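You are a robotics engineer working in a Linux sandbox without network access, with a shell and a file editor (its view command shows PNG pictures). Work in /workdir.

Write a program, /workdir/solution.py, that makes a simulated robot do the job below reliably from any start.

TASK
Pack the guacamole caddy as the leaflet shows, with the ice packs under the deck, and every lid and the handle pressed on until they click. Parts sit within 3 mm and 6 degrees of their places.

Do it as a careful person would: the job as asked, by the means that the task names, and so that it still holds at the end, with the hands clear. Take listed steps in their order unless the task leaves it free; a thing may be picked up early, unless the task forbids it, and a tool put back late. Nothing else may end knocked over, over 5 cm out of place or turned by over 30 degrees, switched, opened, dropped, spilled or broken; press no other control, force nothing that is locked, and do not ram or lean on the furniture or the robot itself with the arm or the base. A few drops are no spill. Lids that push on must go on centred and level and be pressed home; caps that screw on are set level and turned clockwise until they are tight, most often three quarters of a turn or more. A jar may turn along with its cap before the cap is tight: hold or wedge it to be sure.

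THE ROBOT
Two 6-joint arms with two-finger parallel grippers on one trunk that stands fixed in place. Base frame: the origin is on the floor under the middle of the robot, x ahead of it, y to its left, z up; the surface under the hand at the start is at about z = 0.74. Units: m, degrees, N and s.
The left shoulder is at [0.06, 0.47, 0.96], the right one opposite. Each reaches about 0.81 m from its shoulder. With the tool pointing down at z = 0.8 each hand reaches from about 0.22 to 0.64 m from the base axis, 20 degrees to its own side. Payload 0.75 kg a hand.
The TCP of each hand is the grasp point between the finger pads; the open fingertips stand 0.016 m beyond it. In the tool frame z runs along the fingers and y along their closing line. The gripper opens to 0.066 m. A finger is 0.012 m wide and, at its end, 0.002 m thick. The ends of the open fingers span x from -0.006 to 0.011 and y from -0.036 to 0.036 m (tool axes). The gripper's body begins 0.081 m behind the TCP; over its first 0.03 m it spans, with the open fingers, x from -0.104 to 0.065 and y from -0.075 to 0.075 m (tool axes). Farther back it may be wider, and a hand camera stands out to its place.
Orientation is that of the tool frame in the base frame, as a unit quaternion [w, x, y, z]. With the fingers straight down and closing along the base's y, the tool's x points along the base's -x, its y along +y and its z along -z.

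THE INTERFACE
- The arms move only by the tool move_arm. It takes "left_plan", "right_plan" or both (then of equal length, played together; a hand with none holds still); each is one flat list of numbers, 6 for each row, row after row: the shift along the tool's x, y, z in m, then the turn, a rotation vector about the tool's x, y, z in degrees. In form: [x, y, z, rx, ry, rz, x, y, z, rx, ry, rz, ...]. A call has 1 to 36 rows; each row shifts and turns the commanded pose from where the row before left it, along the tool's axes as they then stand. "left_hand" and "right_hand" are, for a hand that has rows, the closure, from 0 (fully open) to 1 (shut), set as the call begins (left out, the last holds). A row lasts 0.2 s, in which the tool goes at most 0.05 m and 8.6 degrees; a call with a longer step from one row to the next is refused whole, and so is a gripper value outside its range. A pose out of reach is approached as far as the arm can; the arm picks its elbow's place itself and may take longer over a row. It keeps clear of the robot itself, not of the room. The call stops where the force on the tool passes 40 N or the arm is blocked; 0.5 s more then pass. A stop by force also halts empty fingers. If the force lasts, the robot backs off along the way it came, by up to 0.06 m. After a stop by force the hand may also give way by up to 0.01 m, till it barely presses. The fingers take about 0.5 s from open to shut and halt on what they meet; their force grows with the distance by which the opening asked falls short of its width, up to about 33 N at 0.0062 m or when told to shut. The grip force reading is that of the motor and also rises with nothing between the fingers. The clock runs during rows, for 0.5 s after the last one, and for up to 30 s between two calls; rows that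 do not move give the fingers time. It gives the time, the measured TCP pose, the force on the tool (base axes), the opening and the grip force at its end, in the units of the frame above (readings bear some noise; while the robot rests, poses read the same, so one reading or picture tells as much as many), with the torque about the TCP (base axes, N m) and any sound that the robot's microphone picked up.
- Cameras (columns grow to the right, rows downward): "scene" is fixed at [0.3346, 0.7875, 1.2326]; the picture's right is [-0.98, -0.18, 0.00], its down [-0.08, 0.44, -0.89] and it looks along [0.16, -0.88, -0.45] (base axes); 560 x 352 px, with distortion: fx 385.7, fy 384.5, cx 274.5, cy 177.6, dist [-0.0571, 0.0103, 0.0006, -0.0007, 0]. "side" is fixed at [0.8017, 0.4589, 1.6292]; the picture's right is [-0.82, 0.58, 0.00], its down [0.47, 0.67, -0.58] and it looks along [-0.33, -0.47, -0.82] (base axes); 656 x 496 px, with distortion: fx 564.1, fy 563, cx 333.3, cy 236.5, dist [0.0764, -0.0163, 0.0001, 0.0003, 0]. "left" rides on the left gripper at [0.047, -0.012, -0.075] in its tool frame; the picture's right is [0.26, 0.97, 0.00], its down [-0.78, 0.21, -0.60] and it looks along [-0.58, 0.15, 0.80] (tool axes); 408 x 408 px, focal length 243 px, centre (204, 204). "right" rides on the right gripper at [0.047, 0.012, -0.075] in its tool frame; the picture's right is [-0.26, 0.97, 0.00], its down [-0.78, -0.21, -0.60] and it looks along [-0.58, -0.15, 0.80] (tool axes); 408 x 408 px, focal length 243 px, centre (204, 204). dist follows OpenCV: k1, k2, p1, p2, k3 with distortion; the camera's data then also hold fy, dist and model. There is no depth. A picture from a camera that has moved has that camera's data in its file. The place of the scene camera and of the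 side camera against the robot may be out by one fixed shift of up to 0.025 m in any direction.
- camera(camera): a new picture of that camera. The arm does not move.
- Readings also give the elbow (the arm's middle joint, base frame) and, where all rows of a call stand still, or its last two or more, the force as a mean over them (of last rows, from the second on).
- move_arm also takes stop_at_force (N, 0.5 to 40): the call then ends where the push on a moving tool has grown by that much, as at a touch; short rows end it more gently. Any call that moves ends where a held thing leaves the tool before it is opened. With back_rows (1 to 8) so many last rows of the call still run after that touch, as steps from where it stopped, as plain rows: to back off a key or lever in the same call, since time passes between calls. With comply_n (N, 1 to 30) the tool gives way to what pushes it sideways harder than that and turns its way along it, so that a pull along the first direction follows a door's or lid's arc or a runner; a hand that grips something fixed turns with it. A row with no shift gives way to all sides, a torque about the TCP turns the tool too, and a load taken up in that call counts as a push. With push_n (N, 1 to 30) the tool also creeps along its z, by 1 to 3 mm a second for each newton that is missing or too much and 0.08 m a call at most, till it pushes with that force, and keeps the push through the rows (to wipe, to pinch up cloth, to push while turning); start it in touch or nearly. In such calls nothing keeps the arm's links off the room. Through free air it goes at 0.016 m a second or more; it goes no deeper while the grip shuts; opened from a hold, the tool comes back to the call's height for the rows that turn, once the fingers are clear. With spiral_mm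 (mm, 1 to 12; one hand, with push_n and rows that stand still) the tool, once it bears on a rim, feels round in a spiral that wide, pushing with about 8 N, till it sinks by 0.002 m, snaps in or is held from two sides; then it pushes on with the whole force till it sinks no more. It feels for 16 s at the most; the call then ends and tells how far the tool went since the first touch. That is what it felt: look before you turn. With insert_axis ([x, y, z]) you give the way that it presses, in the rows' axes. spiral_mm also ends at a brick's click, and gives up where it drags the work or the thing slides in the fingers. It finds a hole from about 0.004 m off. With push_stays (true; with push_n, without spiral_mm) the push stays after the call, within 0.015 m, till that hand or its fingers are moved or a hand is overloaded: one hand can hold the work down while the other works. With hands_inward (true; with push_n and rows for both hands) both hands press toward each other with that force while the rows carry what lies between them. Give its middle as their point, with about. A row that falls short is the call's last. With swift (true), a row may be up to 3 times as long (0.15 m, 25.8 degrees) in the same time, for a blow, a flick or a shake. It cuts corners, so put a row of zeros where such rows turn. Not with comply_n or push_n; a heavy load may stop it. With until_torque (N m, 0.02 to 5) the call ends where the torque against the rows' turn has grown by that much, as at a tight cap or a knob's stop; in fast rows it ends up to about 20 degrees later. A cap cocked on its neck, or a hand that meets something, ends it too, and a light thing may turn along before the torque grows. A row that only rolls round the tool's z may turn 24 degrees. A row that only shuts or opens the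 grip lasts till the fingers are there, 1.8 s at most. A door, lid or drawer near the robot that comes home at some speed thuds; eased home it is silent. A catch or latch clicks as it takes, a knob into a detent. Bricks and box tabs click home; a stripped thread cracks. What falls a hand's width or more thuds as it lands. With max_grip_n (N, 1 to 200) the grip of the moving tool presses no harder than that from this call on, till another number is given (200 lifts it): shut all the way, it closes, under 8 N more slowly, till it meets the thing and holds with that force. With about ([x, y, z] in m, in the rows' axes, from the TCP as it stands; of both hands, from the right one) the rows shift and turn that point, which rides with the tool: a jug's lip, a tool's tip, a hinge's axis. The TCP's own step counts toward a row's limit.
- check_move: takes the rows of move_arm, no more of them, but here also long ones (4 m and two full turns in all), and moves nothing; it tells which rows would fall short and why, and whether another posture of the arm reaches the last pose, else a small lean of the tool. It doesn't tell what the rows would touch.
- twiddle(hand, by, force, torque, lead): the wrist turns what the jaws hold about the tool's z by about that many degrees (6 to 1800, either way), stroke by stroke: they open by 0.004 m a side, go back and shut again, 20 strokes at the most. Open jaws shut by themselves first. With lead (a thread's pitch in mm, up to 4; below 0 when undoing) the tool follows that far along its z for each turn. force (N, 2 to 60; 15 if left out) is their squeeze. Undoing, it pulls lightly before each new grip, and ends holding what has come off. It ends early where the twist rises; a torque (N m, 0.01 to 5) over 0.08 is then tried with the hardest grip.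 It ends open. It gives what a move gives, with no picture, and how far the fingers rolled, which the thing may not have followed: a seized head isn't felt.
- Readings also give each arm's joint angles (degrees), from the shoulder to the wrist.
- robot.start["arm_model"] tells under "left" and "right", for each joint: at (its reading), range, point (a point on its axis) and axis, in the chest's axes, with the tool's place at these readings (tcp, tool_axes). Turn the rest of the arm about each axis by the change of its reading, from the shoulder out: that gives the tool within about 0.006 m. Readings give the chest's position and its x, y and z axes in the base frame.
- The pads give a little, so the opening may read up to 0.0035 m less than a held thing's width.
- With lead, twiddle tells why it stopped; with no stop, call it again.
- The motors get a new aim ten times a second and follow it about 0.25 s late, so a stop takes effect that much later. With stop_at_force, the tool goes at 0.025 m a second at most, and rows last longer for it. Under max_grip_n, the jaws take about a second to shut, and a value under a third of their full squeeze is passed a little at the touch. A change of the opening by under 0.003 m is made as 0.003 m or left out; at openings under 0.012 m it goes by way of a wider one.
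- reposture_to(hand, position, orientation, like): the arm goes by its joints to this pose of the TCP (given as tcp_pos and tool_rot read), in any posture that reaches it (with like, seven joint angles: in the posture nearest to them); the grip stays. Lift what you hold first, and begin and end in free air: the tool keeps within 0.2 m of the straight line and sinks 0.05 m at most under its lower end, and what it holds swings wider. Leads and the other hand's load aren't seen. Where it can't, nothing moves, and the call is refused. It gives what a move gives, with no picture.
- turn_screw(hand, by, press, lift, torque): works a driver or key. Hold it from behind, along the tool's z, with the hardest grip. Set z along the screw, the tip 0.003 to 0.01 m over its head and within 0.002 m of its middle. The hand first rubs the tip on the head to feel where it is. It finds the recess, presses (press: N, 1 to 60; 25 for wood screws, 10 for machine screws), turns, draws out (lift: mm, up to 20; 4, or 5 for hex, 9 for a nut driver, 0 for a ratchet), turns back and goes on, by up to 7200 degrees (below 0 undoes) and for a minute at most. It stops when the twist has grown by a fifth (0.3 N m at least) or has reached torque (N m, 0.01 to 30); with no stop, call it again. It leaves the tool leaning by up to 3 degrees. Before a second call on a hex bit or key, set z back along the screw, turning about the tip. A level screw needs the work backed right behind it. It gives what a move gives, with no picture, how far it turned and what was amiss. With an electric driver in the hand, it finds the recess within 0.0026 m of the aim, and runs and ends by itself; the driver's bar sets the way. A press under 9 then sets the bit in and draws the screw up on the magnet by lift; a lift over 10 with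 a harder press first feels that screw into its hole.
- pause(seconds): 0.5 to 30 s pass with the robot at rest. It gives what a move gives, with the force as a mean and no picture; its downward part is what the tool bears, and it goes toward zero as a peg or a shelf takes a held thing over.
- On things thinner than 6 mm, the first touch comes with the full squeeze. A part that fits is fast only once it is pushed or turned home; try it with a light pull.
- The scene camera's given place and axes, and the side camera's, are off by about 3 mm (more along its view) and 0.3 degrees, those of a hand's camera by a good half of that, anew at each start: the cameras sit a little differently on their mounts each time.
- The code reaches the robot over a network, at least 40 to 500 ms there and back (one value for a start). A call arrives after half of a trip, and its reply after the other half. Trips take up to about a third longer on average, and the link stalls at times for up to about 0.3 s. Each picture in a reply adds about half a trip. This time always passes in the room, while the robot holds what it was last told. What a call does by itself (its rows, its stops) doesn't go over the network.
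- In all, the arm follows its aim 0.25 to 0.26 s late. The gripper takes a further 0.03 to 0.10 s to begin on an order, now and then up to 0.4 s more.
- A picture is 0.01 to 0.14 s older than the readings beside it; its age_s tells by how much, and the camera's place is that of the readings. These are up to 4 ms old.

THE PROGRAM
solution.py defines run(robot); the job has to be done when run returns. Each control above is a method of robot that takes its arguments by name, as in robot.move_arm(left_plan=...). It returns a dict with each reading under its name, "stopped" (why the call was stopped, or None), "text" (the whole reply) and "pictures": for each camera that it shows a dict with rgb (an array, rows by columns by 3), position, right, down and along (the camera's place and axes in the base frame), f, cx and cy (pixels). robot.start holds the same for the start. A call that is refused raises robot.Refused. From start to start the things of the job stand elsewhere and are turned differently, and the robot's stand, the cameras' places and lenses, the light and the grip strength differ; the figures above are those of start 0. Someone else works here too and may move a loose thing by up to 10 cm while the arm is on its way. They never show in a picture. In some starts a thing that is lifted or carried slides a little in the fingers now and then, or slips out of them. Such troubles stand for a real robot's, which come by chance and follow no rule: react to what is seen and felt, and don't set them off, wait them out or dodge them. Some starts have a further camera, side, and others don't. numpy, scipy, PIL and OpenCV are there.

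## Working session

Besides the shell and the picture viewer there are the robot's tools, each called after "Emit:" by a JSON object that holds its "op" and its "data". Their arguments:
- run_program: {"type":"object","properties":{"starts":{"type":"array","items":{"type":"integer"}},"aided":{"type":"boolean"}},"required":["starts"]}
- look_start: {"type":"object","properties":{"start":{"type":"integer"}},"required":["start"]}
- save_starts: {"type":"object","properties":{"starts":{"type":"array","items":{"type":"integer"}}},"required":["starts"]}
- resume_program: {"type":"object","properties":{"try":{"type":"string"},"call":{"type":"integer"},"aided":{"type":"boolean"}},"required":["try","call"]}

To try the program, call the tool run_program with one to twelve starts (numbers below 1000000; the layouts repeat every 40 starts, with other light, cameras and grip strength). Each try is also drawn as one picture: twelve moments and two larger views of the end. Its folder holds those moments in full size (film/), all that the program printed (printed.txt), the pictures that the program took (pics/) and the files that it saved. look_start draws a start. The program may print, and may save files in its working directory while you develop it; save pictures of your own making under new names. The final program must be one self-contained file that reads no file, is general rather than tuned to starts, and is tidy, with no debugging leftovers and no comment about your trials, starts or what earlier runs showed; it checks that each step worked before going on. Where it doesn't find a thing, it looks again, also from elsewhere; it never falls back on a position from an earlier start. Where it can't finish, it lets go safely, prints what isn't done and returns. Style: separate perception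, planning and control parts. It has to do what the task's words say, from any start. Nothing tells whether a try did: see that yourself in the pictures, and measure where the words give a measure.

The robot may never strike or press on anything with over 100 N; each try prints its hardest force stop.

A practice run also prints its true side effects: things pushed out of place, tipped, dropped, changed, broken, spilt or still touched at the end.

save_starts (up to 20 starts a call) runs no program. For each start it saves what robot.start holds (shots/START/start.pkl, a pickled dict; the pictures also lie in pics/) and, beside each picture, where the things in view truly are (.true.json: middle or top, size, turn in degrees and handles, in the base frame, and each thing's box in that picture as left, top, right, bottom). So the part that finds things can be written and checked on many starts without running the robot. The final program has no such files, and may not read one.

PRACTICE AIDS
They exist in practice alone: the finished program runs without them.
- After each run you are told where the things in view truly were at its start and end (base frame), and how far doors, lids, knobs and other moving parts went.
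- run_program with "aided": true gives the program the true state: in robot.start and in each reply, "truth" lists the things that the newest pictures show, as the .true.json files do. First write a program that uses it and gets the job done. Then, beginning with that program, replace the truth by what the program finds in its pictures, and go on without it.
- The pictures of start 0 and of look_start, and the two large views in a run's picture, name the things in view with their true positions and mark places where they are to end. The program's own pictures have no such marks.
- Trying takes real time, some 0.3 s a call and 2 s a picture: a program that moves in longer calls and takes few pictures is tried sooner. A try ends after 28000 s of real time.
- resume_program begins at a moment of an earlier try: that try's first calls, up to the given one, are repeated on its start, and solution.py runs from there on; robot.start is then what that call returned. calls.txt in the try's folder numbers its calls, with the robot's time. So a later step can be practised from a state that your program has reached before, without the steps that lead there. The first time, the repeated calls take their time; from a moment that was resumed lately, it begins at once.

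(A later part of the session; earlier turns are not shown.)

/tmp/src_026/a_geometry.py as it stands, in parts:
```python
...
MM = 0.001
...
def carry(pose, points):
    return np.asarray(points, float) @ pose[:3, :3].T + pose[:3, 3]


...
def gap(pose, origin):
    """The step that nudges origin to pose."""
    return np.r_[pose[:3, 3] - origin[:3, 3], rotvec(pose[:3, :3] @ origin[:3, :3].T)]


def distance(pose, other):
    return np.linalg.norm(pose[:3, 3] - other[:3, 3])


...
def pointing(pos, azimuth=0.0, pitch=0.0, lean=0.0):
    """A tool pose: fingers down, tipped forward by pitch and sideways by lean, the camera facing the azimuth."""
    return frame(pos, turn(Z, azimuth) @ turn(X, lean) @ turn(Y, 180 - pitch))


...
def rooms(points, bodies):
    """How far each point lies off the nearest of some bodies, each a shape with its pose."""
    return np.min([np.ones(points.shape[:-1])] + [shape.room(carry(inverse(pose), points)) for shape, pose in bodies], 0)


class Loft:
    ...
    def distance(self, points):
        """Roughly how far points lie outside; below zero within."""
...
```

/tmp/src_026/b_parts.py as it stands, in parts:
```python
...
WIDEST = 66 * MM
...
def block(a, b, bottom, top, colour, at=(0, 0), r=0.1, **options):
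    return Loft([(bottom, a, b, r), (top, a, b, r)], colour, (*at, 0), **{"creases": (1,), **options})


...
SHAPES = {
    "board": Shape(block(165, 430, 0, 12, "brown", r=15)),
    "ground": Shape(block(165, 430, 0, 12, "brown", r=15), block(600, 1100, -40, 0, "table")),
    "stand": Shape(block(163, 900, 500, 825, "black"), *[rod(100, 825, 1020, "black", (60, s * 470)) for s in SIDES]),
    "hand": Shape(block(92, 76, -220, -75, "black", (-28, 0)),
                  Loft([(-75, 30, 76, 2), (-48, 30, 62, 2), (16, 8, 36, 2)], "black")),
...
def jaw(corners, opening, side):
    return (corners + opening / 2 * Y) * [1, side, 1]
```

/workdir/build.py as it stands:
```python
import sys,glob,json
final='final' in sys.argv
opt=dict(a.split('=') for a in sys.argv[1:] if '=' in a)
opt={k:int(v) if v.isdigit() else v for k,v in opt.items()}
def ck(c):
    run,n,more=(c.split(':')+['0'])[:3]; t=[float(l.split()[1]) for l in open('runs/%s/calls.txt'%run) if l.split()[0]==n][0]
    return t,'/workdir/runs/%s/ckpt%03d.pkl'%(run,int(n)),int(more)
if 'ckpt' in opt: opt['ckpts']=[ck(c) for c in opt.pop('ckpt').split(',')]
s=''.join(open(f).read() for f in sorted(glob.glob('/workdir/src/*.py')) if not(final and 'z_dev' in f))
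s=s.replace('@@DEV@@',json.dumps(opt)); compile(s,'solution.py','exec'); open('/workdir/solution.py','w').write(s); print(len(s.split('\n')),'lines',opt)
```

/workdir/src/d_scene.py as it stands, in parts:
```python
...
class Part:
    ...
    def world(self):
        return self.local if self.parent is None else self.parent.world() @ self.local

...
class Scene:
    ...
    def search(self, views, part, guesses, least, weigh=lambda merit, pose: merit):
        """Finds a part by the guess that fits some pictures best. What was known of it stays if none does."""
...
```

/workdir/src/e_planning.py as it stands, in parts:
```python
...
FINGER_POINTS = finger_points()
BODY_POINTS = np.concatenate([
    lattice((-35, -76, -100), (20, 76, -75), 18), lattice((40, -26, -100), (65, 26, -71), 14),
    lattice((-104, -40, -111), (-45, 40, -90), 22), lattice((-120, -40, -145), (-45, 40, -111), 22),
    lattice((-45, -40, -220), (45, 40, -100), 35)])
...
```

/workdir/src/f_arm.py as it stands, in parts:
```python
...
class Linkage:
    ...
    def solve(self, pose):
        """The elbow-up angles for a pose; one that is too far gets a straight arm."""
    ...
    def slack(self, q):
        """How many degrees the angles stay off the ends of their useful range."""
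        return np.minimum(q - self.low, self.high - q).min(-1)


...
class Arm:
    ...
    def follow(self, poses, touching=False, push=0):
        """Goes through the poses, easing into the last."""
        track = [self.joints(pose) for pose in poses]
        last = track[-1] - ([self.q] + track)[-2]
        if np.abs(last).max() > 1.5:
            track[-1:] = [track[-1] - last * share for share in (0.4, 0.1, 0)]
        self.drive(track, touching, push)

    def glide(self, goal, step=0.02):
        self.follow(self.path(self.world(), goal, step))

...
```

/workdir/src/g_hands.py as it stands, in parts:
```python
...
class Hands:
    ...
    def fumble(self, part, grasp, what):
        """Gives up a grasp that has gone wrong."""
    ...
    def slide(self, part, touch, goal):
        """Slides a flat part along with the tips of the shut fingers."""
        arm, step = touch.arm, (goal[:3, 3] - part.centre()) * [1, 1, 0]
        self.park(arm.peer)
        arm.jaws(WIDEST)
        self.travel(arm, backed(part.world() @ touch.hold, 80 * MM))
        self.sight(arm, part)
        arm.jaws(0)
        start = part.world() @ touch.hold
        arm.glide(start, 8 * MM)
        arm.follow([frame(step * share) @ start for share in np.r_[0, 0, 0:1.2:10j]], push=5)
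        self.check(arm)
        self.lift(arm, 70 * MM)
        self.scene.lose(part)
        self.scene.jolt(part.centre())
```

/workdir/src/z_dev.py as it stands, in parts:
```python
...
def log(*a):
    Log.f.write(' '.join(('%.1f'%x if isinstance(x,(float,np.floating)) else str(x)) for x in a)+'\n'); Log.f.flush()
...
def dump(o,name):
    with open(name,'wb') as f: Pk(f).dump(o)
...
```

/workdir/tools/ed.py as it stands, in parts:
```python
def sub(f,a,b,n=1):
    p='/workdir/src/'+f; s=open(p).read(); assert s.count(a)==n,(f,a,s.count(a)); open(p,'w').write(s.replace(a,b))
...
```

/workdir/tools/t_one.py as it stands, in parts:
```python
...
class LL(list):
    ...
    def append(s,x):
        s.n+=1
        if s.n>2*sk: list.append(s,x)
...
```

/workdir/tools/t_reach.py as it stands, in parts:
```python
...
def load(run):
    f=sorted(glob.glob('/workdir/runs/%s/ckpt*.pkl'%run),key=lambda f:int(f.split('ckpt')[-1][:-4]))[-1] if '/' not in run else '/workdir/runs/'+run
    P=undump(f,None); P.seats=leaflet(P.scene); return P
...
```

View /workdir/runs/033_start15/fall150.jpg

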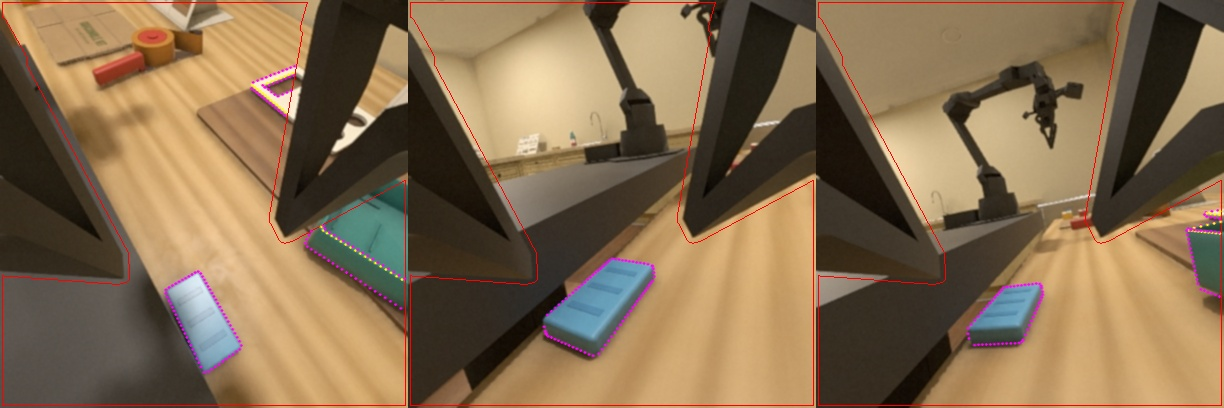

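```bash
cd /workdir; cat > exp/body.py <<'E'
import re
arm=P.right
arm.glide(pointing((0.33,-0.1,0.9)),0.04)
res=[]
for y in (-0.03,-0.25):
  for z in (0.75,0.78,0.82):
    for pitch in (0,20):
      for az in range(-90,181,30):
        poses=[pointing((0.33,y,0.9),az,pitch),pointing((0.33,y,z),az,pitch)]+[pointing((x,y,z),az,pitch) for x in np.arange(0.32,0.165,-0.005)]
        if arm.linkage.slack(arm.linkage.solve(poses[10]))<0: continue
        rows=[];aim=arm.aim
        for p in poses:
            s=gap(p,aim); rows.append(np.r_[s[:3]@aim[:3,:3],np.degrees(s[3:]@aim[:3,:3])]); aim=p
        try: r=robot.r.check_move(right_plan=np.ravel(rows).tolist())
        except Exception as e: log('ref',e); continue
        res.append((y,z,pitch,az,poses,r['text']))
pickle.dump(res,open('body.pkl','wb'))
log(res[0][-1][:600]); log(res[5][-1][:600])
E
python build.py ckpt=026_start14:20:1 exp=body
```

```text
2499 lines {'exp': 'body', 'ckpts': [(64.2, '/workdir/runs/026_start14/ckpt020.pkl', 1)]}
```

Emit:
{"op": "resume_program", "data": {"try": "026_start14", "call": 20, "aided": true}}

```text
start 14: the program ran to its end; ended at 88 s after 117 calls; force stops 0; side effects: none; picture: runs/034_start14/film.png
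truly, at the start (base frame, m): blue ice pack middle [0.392, 0.175, 0.757], turned -135.0 degrees; blue ice pack middle [0.5, 0.12, 0.761], turned 0.0 degrees; white cup deck middle [0.65, 0.195, 0.765], turned -90.0 degrees; guacamole tub middle [0.472, -0.022, 0.777], turned 0.0 degrees; red tomato cup middle [0.63, -0.305, 0.777], turned -90.0 degrees; purple onion cup middle [0.727, -0.302, 0.777], turned 62.0 degrees; green cilantro cup middle [0.63, -0.39, 0.777], turned -90.0 degrees; yellow corn cup middle [0.712, -0.39, 0.777], turned -90.0 degrees; orange chili shaker middle [0.59, -0.455, 0.8], turned -90.0 degrees; green tub cover middle [0.434, -0.147, 0.764], turned 102.0 degrees; white cup lid middle [0.546, -0.305, 0.764], turned -90.0 degrees; white cup lid middle [0.515, -0.43, 0.764], turned -47.0 degrees; white cup lid middle [0.459, -0.305, 0.764], turned -90.0 degrees; white cup lid middle [0.418, -0.4, 0.762], turned -2.0 degrees; carrying handle middle [0.59, -0.508, 0.825], turned 0.0 degrees; long walnut board middle [0.59, -0.1, 0.758], turned -90.0 degrees
truly, at the end (base frame, m): blue ice pack middle [0.392, 0.175, 0.757], turned -135.0 degrees; blue ice pack middle [0.5, 0.12, 0.761], turned 0.0 degrees; white cup deck middle [0.65, 0.195, 0.765], turned -90.0 degrees; guacamole tub middle [0.502, -0.027, 0.777], turned 3.0 degrees; red tomato cup middle [0.63, -0.305, 0.777], turned -90.0 degrees; purple onion cup middle [0.727, -0.302, 0.777], turned 62.0 degrees; green cilantro cup middle [0.63, -0.39, 0.777], turned -90.0 degrees; yellow corn cup middle [0.712, -0.39, 0.777], turned -90.0 degrees; orange chili shaker middle [0.59, -0.455, 0.8], turned -90.0 degrees; green tub cover middle [0.434, -0.147, 0.764], turned 102.0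 degrees; white cup lid middle [0.546, -0.305, 0.764], turned -90.0 degrees; white cup lid middle [0.515, -0.43, 0.764], turned -47.0 degrees; white cup lid middle [0.459, -0.305, 0.764], turned -90.0 degrees; white cup lid middle [0.418, -0.4, 0.762], turned -2.0 degrees; carrying handle middle [0.59, -0.508, 0.825], turned 0.0 degrees; long walnut board middle [0.59, -0.1, 0.758], turned -90.0 degrees
calls 21 pics 0 t 68.3 real 83 cpu 1
```

```bash
cd /workdir/tools; cut -c1-500 ../runs/034_start14/log.txt | tail -6; cat > x.py <<'E'
from dbg import *
import pickle,re
res=pickle.load(open('/workdir/runs/034_start14/body.pkl','rb'))
pts=np.r_[BODY_POINTS,jaw(FINGER_POINTS,WIDEST,1),jaw(FINGER_POINTS,WIDEST,-1)]
line={}
for y,z,pitch,az,poses,text in res:
    m=re.search(r"row (\d+): the arm would meet",text)
    if m:
        p=poses[int(m.group(1))-1]; r=rooms(carry(p,pts),[(SHAPES['stand'],np.eye(4))]).min()
        s='%d:%d/%d'%(az,p[0,3]*1000,r*1000)
    else: s='%d:-'%az
    line.setdefault((y,z,pitch),[]).append(s)
for k,v in line.items(): print(k,*v)
E
python x.py
```

```text
    #21 follow  moved [-135.5  -80.5   25.1] err [ 0.8 -0.9  0.2  0.1  0.2 -0.2] F [-0.1 -1.1 -2.1] w 66.0
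right hand would fall short: row 17, 18, 19, 20, 21, 22, 23, 24, 25, 26, 27, 28, 29, 30, 31, 32, 33 (row 17: the arm would meet the robot's body; short by 0.004 m and 0.0 degrees; no clear posture reaches the last pose from here)
right hand would fall short: row 18, 19, 20, 21, 22, 23, 24, 25, 26, 27, 28, 29, 30, 31, 32, 33 (row 18: the arm would meet the robot's body; short by 0.005 m and 0.0 degrees; no clear posture reaches the last pose from here)
(-0.03, 0.75, 0) -90:249/10 -60:244/6 -30:224/-4 0:234/6 30:234/2 60:244/6 90:249/10 120:244/0 150:224/0 180:-
(-0.03, 0.75, 20) -90:249/10 -60:259/6 -30:249/-5 0:259/1 30:259/1 60:259/6 90:249/10 120:229/4 150:209/4 180:-
(-0.03, 0.78, 0) -90:234/8 -60:234/3 -30:224/6 0:199/10 30:224/6 60:234/3 90:234/8 120:234/2 150:224/4 180:-
(-0.03, 0.78, 20) -90:234/7 -60:244/5 -30:244/0 0:259/11 30:254/5 60:244/5 90:234/7 120:224/5 150:209/8 180:-
(-0.03, 0.82, 0) -90:219/11 -60:219/12 -30:209/13 0:189/13 30:209/13 60:219/12 90:219/11 120:219/11 150:209/13 180:-
(-0.03, 0.82, 20) -90:224/14 -60:229/16 -30:219/16 0:194/11 30:219/16 60:229/16 90:224/14 120:214/9 150:204/12 180:-
(-0.25, 0.75, 0) -90:249/10 -60:244/6 -30:224/-4 0:239/11 30:234/2 60:244/6 90:249/10 120:244/0 150:224/0 180:-
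(-0.25, 0.75, 20) -90:249/10 -60:259/6 -30:249/-5 0:259/1 90:249/10 120:234/7 150:209/4 180:-
(-0.25, 0.78, 0) -90:234/8 -60:239/8 -30:224/6 0:199/10 30:224/6 60:239/8 90:234/8 120:234/2 150:224/4 180:-
(-0.25, 0.78, 20) -90:234/7 -60:244/5 -30:244/0 0:259/11 90:234/7 120:224/5 150:209/8 180:-
(-0.25, 0.82, 0) -90:219/11 -60:219/12 -30:209/13 0:184/8 30:209/13 60:219/12 90:219/11 120:219/11 150:209/13 180:-
(-0.25, 0.82, 20) -90:224/14 -60:224/12 -30:214/12 0:194/11 30:219/16 60:224/12 90:224/14 120:214/9 150:204/12 180:-
```

```bash
cd /workdir/tools; cat > e.py <<'E'
from ed import *
sub('b_parts.py','block(163, 900, 500, 825, "black")','block(175, 900, 500, 837, "black")')
sub('g_hands.py','''        arm.glide(start, 8 * MM)
        arm.follow([frame''','''        arm.glide(start, 8 * MM)
        if distance(arm.world(), start) > 8 * MM:
            self.fumble(part, touch, f"the fingers don't get onto the {part.kind}")
        arm.follow([frame''')
E
python e.py; cd ..; python build.py ckpt=025_start15:133:1,025_start11:203:1,025_start12:1171:1
```

```text
2501 lines {'ckpts': [(302.9, '/workdir/runs/025_start15/ckpt133.pkl', 1), (490.8, '/workdir/runs/025_start11/ckpt203.pkl', 1), (1988.6, '/workdir/runs/025_start12/ckpt1171.pkl', 1)]}
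```

Emit:
{"op": "resume_program", "data": {"try": "025_start15", "call": 133, "aided": true}}

```text
start 15: the program ran to its end; ended at 399 s after 58 calls; force stops 0; side effects: none; picture: runs/035_start15/film.png
truly, at the start (base frame, m): blue ice pack middle [0.491, 0.323, 0.761], turned 8.0 degrees; blue ice pack middle [0.472, 0.154, 0.761], turned 97.0 degrees; white cup deck middle [0.65, 0.195, 0.765], turned -90.0 degrees; guacamole tub middle [0.446, 0.011, 0.777], turned 98.0 degrees; red tomato cup middle [0.614, -0.318, 0.777], turned -87.0 degrees; purple onion cup middle [0.712, -0.305, 0.777], turned -90.0 degrees; green cilantro cup middle [0.63, -0.39, 0.777], turned -90.0 degrees; yellow corn cup middle [0.712, -0.39, 0.777], turned -90.0 degrees; orange chili shaker middle [0.59, -0.455, 0.8], turned -90.0 degrees; green tub cover middle [0.445, -0.134, 0.764], turned 85.0 degrees; white cup lid middle [0.546, -0.305, 0.764], turned -90.0 degrees; white cup lid middle [0.546, -0.392, 0.764], turned -90.0 degrees; white cup lid middle [0.439, -0.305, 0.764], turned 54.0 degrees; white cup lid middle [0.462, -0.428, 0.764], turned 24.0 degrees; carrying handle middle [0.59, -0.508, 0.825], turned 0.0 degrees; long walnut board middle [0.59, -0.1, 0.758], turned -90.0 degrees
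truly, at the end (base frame, m): blue ice pack middle [0.489, -0.057, 0.765], turned -72.0 degrees; blue ice pack middle [0.539, -0.205, 0.765], turned -72.0 degrees; white cup deck middle [0.65, 0.195, 0.765], turned -90.0 degrees; guacamole tub middle [0.328, -0.308, 0.765], turned 165.0 degrees; red tomato cup middle [0.614, -0.318, 0.777], turned -87.0 degrees; purple onion cup middle [0.712, -0.305, 0.777], turned -90.0 degrees; green cilantro cup middle [0.63, -0.39, 0.777], turned -90.0 degrees; yellow corn cup middle [0.712, -0.39, 0.777], turned -90.0 degrees; orange chili shaker middle [0.59, -0.455, 0.8], turned -90.0 degrees; green tub cover middle [0.299, -0.519, 0.752], turned 30.0 degrees; white cup lid middle [0.546, -0.305, 0.764], turned -90.0 degrees; white cup lid middle [0.546, -0.392, 0.764], turned -90.0 degrees; white cup lid middle [0.439, -0.305, 0.764], turned 54.0 degrees; white cup lid middle [0.462, -0.428, 0.764], turned 24.0 degrees; carrying handle middle [0.59, -0.508, 0.825], turned 0.0 degrees; teal caddy base middle [0.513, -0.132, 0.78], turned -72.0 degrees
calls 191 pics 14 t 398.4 real 137 cpu 9
```

Emit:
{"op": "resume_program", "data": {"try": "025_start11", "call": 203, "aided": true}}

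```text
start 11: the program ran to its end; ended at 573 s after 40 calls; force stops 0; side effects: none; picture: runs/036_start11/film.png
truly, at the start (base frame, m): blue ice pack middle [0.506, 0.301, 0.758], turned 57.0 degrees; blue ice pack middle [0.494, 0.062, 0.761], turned -60.0 degrees; white cup deck middle [0.7, 0.145, 0.765], turned -90.0 degrees; guacamole tub middle [0.511, -0.09, 0.777], turned 3.0 degrees; red tomato cup middle [0.68, -0.355, 0.777], turned -90.0 degrees; purple onion cup middle [0.772, -0.347, 0.777], turned 116.0 degrees; green cilantro cup middle [0.68, -0.44, 0.777], turned -90.0 degrees; yellow corn cup middle [0.748, -0.424, 0.777], turned -99.0 degrees; orange chili shaker middle [0.64, -0.505, 0.8], turned -90.0 degrees; green tub cover middle [0.478, -0.244, 0.764], turned -97.0 degrees; white cup lid middle [0.596, -0.355, 0.764], turned -90.0 degrees; white cup lid middle [0.596, -0.442, 0.764], turned -90.0 degrees; white cup lid middle [0.509, -0.355, 0.764], turned -90.0 degrees; white cup lid middle [0.522, -0.474, 0.764], turned 86.0 degrees; carrying handle middle [0.64, -0.558, 0.825], turned 0.0 degrees
truly, at the end (base frame, m): blue ice pack middle [0.536, -0.099, 0.765], turned -78.0 degrees; blue ice pack middle [0.568, -0.252, 0.765], turned 102.0 degrees; white cup deck middle [0.552, -0.177, 0.8], turned -78.0 degrees; guacamole tub middle [0.44, -0.183, 0.77], turned 12.0 degrees; red tomato cup middle [0.68, -0.355, 0.777], turned -90.0 degrees; purple onion cup middle [0.772, -0.347, 0.777], turned 116.0 degrees; green cilantro cup middle [0.68, -0.44, 0.777], turned -90.0 degrees; yellow corn cup middle [0.748, -0.424, 0.777], turned -99.0 degrees; orange chili shaker middle [0.64, -0.505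, 0.8], turned -90.0 degrees; green tub cover middle [0.362, -0.308, 0.752], turned -120.0 degrees; white cup lid middle [0.596, -0.355, 0.764], turned -90.0 degrees; white cup lid middle [0.596, -0.442, 0.764], turned -90.0 degrees; white cup lid middle [0.509, -0.355, 0.764], turned -90.0 degrees; white cup lid middle [0.522, -0.474, 0.764], turned 86.0 degrees; carrying handle middle [0.64, -0.558, 0.825], turned 0.0 degrees; teal caddy base middle [0.551, -0.177, 0.78], turned -78.0 degrees
calls 243 pics 9 t 572.5 real 115 cpu 5
```

```bash
cd /workdir; grep "== call" runs/036_start11/log.txt | tail -1; python build.py ckpt=036_start11:243:1,025_start12:1171:1
```

```text
== call 243 t 572.5 packed 3 cpu 4.8
2501 lines {'ckpts': [(572.8, '/workdir/runs/036_start11/ckpt243.pkl', 1), (1988.6, '/workdir/runs/025_start12/ckpt1171.pkl', 1)]}
```

Emit:
{"op": "resume_program", "data": {"try": "036_start11", "call": 243, "aided": true}}

```text
start 11: the program ran to its end; ended at 724 s after 71 calls; force stops 0; side effects: none; picture: runs/037_start11/film.png
truly, at the start (base frame, m): blue ice pack middle [0.506, 0.301, 0.758], turned 57.0 degrees; blue ice pack middle [0.494, 0.062, 0.761], turned -60.0 degrees; white cup deck middle [0.7, 0.145, 0.765], turned -90.0 degrees; guacamole tub middle [0.511, -0.09, 0.777], turned 3.0 degrees; red tomato cup middle [0.68, -0.355, 0.777], turned -90.0 degrees; purple onion cup middle [0.772, -0.347, 0.777], turned 116.0 degrees; green cilantro cup middle [0.68, -0.44, 0.777], turned -90.0 degrees; yellow corn cup middle [0.748, -0.424, 0.777], turned -99.0 degrees; orange chili shaker middle [0.64, -0.505, 0.8], turned -90.0 degrees; green tub cover middle [0.478, -0.244, 0.764], turned -97.0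 degrees; white cup lid middle [0.596, -0.355, 0.764], turned -90.0 degrees; white cup lid middle [0.596, -0.442, 0.764], turned -90.0 degrees; white cup lid middle [0.509, -0.355, 0.764], turned -90.0 degrees; white cup lid middle [0.522, -0.474, 0.764], turned 86.0 degrees; carrying handle middle [0.64, -0.558, 0.825], turned 0.0 degrees
truly, at the end (base frame, m): blue ice pack middle [0.535, -0.096, 0.765], turned -71.0 degrees; blue ice pack middle [0.585, -0.244, 0.765], turned 109.0 degrees; white cup deck middle [0.561, -0.171, 0.8], turned -71.0 degrees; guacamole tub middle [0.535, -0.094, 0.803], turned -71.0 degrees; red tomato cup middle [0.68, -0.355, 0.777], turned -90.0 degrees; purple onion cup middle [0.772, -0.347, 0.777], turned 116.0 degrees; green cilantro cup middle [0.68, -0.44, 0.777], turned -90.0 degrees; yellow corn cup middle [0.748, -0.424, 0.777], turned -99.0 degrees; orange chili shaker middle [0.64, -0.505, 0.8], turned -90.0 degrees; green tub cover middle [0.362, -0.308, 0.752], turned -120.0 degrees; white cup lid middle [0.596, -0.442, 0.764], turned -90.0 degrees; white cup lid middle [0.522, -0.474, 0.764], turned 86.0 degrees; carrying handle middle [0.64, -0.558, 0.825], turned 0.0 degrees; teal caddy base middle [0.56, -0.171, 0.78], turned -71.0 degrees; long walnut board middle [0.64, -0.15, 0.758], turned -90.0 degrees; red tape gun middle [0.474, 0.519, 0.769], turned 10.0 degrees
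calls 314 pics 19 t 723.6 real 219 cpu 11
```

Emit:
{"op": "resume_program", "data": {"try": "025_start12", "call": 1171, "aided": true}}

```text
start 12: the program ran to its end; ended at 2186 s after 87 calls; force stops 0; side effects: none; picture: runs/038_start12/film.png
truly, at the start (base frame, m): blue ice pack middle [0.403, 0.237, 0.758], turned -115.0 degrees; blue ice pack middle [0.47, 0.122, 0.761], turned -103.0 degrees; white cup deck middle [0.65, 0.195, 0.765], turned -90.0 degrees; guacamole tub middle [0.462, -0.014, 0.777], turned 144.0 degrees; red tomato cup middle [0.63, -0.305, 0.777], turned -90.0 degrees; purple onion cup middle [0.712, -0.305, 0.777], turned -90.0 degrees; green cilantro cup middle [0.63, -0.39, 0.777], turned -90.0 degrees; yellow corn cup middle [0.712, -0.39, 0.777], turned -90.0 degrees; orange chili shaker middle [0.59, -0.455, 0.8], turned -90.0 degrees; green tub cover middle [0.454, -0.163, 0.764], turned -62.0 degrees; white cup lid middle [0.546, -0.305, 0.764], turned -90.0 degrees; white cup lid middle [0.546, -0.392, 0.764], turned -90.0 degrees; white cup lid middle [0.459, -0.305, 0.764], turned -90.0 degrees; white cup lid middle [0.471, -0.421, 0.764], turned 80.0 degrees; carrying handle middle [0.59, -0.508, 0.825], turned 0.0 degrees; long walnut board middle [0.59, -0.1, 0.758], turned -90.0 degrees
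truly, at the end (base frame, m): blue ice pack middle [0.543, -0.196, 0.765], turned 109.0 degrees; blue ice pack middle [0.494, -0.048, 0.765], turned 109.0 degrees; white cup deck middle [0.518, -0.123, 0.8], turned -71.0 degrees; guacamole tub middle [0.491, -0.045, 0.803], turned 109.0 degrees; red tomato cup middle [0.558, -0.126, 0.803], turned -71.0 degrees; purple onion cup middle [0.581, -0.195, 0.803], turned -76.0 degrees; green cilantro cup middle [0.488, -0.15, 0.803], turned -67.0 degrees; yellow corn cup middle [0.512, -0.218, 0.803], turned -60.0 degrees; orange chili shaker middle [0.507, -0.096, 0.804], turned 32.0 degrees; green tub cover middle [0.491, -0.045, 0.834], turned 109.0 degrees; white cup lid middle [0.512, -0.218, 0.834], turned -146.0 degrees; white cup lid middle [0.488, -0.15, 0.834], turned -40.0 degrees; white cup lid middle [0.558, -0.126, 0.834], turned -86.0 degrees; white cup lid middle [0.581, -0.195, 0.834], turned -11.0 degrees; carrying handle middle [0.518, -0.123, 0.855], turned -71.0 degrees; red tape gun middle [0.424, 0.569, 0.769], turned 10.0 degrees
Trying again: the place for the handle is not where it was
The caddy is packed.
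calls 202 pics 23 t 2185.8 real 339 cpu 32
```

```bash
cd /workdir/runs; grep "^#\|TROUBLE\|SEATED\|FALLEN" 037_start11/log.txt | cut -c1-150 | head -20; echo; grep "^#\|TROUBLE\|SEATED\|FALLEN" 038_start12/log.txt | cut -c1-150 | head -30; grep -B14 "TROUBLE" 038_start12/log.txt | cut -c1-170
```

```text
#243 t0 visit right   
#248 t587 fill seat[534.5 -97.8 776.3]
#248 t587 shift tub
#248 t587 draw base right(-78.5, 0)/h90/p0/c13.1 [ 594.1 -153.   751.8]/az12/p0
#259 t614 stage tub right(0, 0)/h90/p0/c1.9>[ 360. -460.  740.]/az105/p0
#259 t614 take tub right(0, 0)/h90/p0/c1.9
#268 t630 set_down [ 360. -460.  740.]/az105/p0
#275 t647 fetch_base
#275 t647 draw base right(-78.5, 0)/h90/p0/c9.7 [ 559.2 -170.6  752. ]/az20/p0
#287 t672 fill seat[534.8 -94.3 776.7]
#287 t672 take tub right(0, 0)/h90/p11/c7.4
#296 t691 insert seat[534.8 -93.4 776.8]
#313 t724 verify tub seat[533.9 -94.4 777. ]
SEATED tub [-0.3 -0.7 -0.4] tilt 0.3 yaw 0.1

#117 t0 inspect handle  True
#117 t0 visit right   
#123 t1998 visit right   
#126 t2002 visit right   
  #130 FALLEN handle 3 False [ 503.5 -134.9  816.6] tilt 5.5 han:16/0.80 han:31/0.79 han:18/0.77 [([0.417, -0.157, 0.756], 94)]
#130 t2013 inspect handle  False
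#130 t2013 visit right   
#133 t2023 inspect handle  False
#133 t2023 visit right   
#136 t2030 inspect handle  False
#136 t2030 visit right   
#138 t2034 inspect handle  False
#138 t2034 visit right   
#140 t2037 inspect handle  False
#140 t2037 visit right   
#142 t2041 visit right   
#144 t2044 visit right   
  #146 FALLEN handle 3 True [ 416.8 -158.9  760.3] tilt 96.7 han:135/0.84 han:136/0.84 han:135/0.82 [([0.417, -0.157, 0.756], 94)]
#146 t2048 fill seat[ 517.  -122.7  780.1]
#146 t2048 take handle right(0, 0)/h90/p80/c14.1
#156 t2075 insert seat[ 517.1 -122.6  780.1]
#166 TROUBLE the place for the handle is not where it was
#166 t2108 fill seat[ 517.1 -122.6  780.1]
#166 t2108 insert seat[ 517.1 -122.6  780.1]
#199 t2166 verify handle seat[ 516.4 -121.7  780.2]
      err bas[-1  0  1] dec[0 0 0] lid[-1  0 -1] lid[-1  0 -1] lid[-1  0  0] lid[-1  0 -1] sha[0 0 0] han[ 5 -5 -1]t5/5
  #161 t2093 lookout left handle base
  -> lookout [417.   38.  935.7]/az-28/p25
 #161 t2093 travel left [417.   38.  935.7]/az-28/p25
    #162 follow  moved [-65.1  26.1   0.1] err [26.  -2.6 23.4 -1.3 -0.7  1.6] F [ 1.  -1.6  0.2] w 65.9
   #163 look left bas:236/0.81 dec:71/0.87 tub:27/0.74 cov:103/0.83 gre:17/0.59 lid:29/0.80 lid:67/0.77 sha:22/0.80 han:69/0.85 han:69/0.92 inhand[ 4.9 -0.   0.   0.   3.
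      err bas[-1  0  1] dec[0 0 0] tub[1 1 0] cov[0 1 0] lid[-1  0 -1] lid[-1  0 -1] sha[0 0 0] han[ 4 -2 -1]t5/5
  #163 t2100 lookout left handle base
  -> lookout [465.4  77.4 937.1]/az-89/p25
 #163 t2100 travel left [465.4  77.4 937.1]/az-89/p25
    #164 follow  moved [35.8 37.6 -3.7] err [13.3 -5.  18.7 -1.1 -1.1 -0.9] F [-2.2  1.9 -0.4] w 65.9
   #165 look left bas:308/0.70 dec:64/0.90 tub:31/0.77 cov:89/0.79 red:16/0.80 lid:56/0.82 lid:43/0.83 lid:42/0.76 lid:31/0.81 sha:24/0.71 han:144/0.89 han:145/0.90 inhan
      err bas[-1  0  1] dec[0 0 0] tub[1 1 0] cov[0 1 0] red[-1  0  0] lid[-1  0 -1] lid[-1  0 -1] lid[-1  0  0] lid[-1  1 -1] sha[0 1 0] han[-1  2  0]t5/5
    #166 follow  moved [-0.7  0.  39.9] err [-0.7  0.  -0.1  0.1 -0.1  0.3] F [-0.1  0.3 -2.3] w 20.5
#166 TROUBLE the place for the handle is not where it was
```

```bash
cd /workdir; python build.py; cp -r src /tmp/src_039; df -h /workdir | tail -1; du -sh runs
```

```text
2501 lines {}
/dev/vda        252G  7.1G   75G   9% /
5.5G	runs
```

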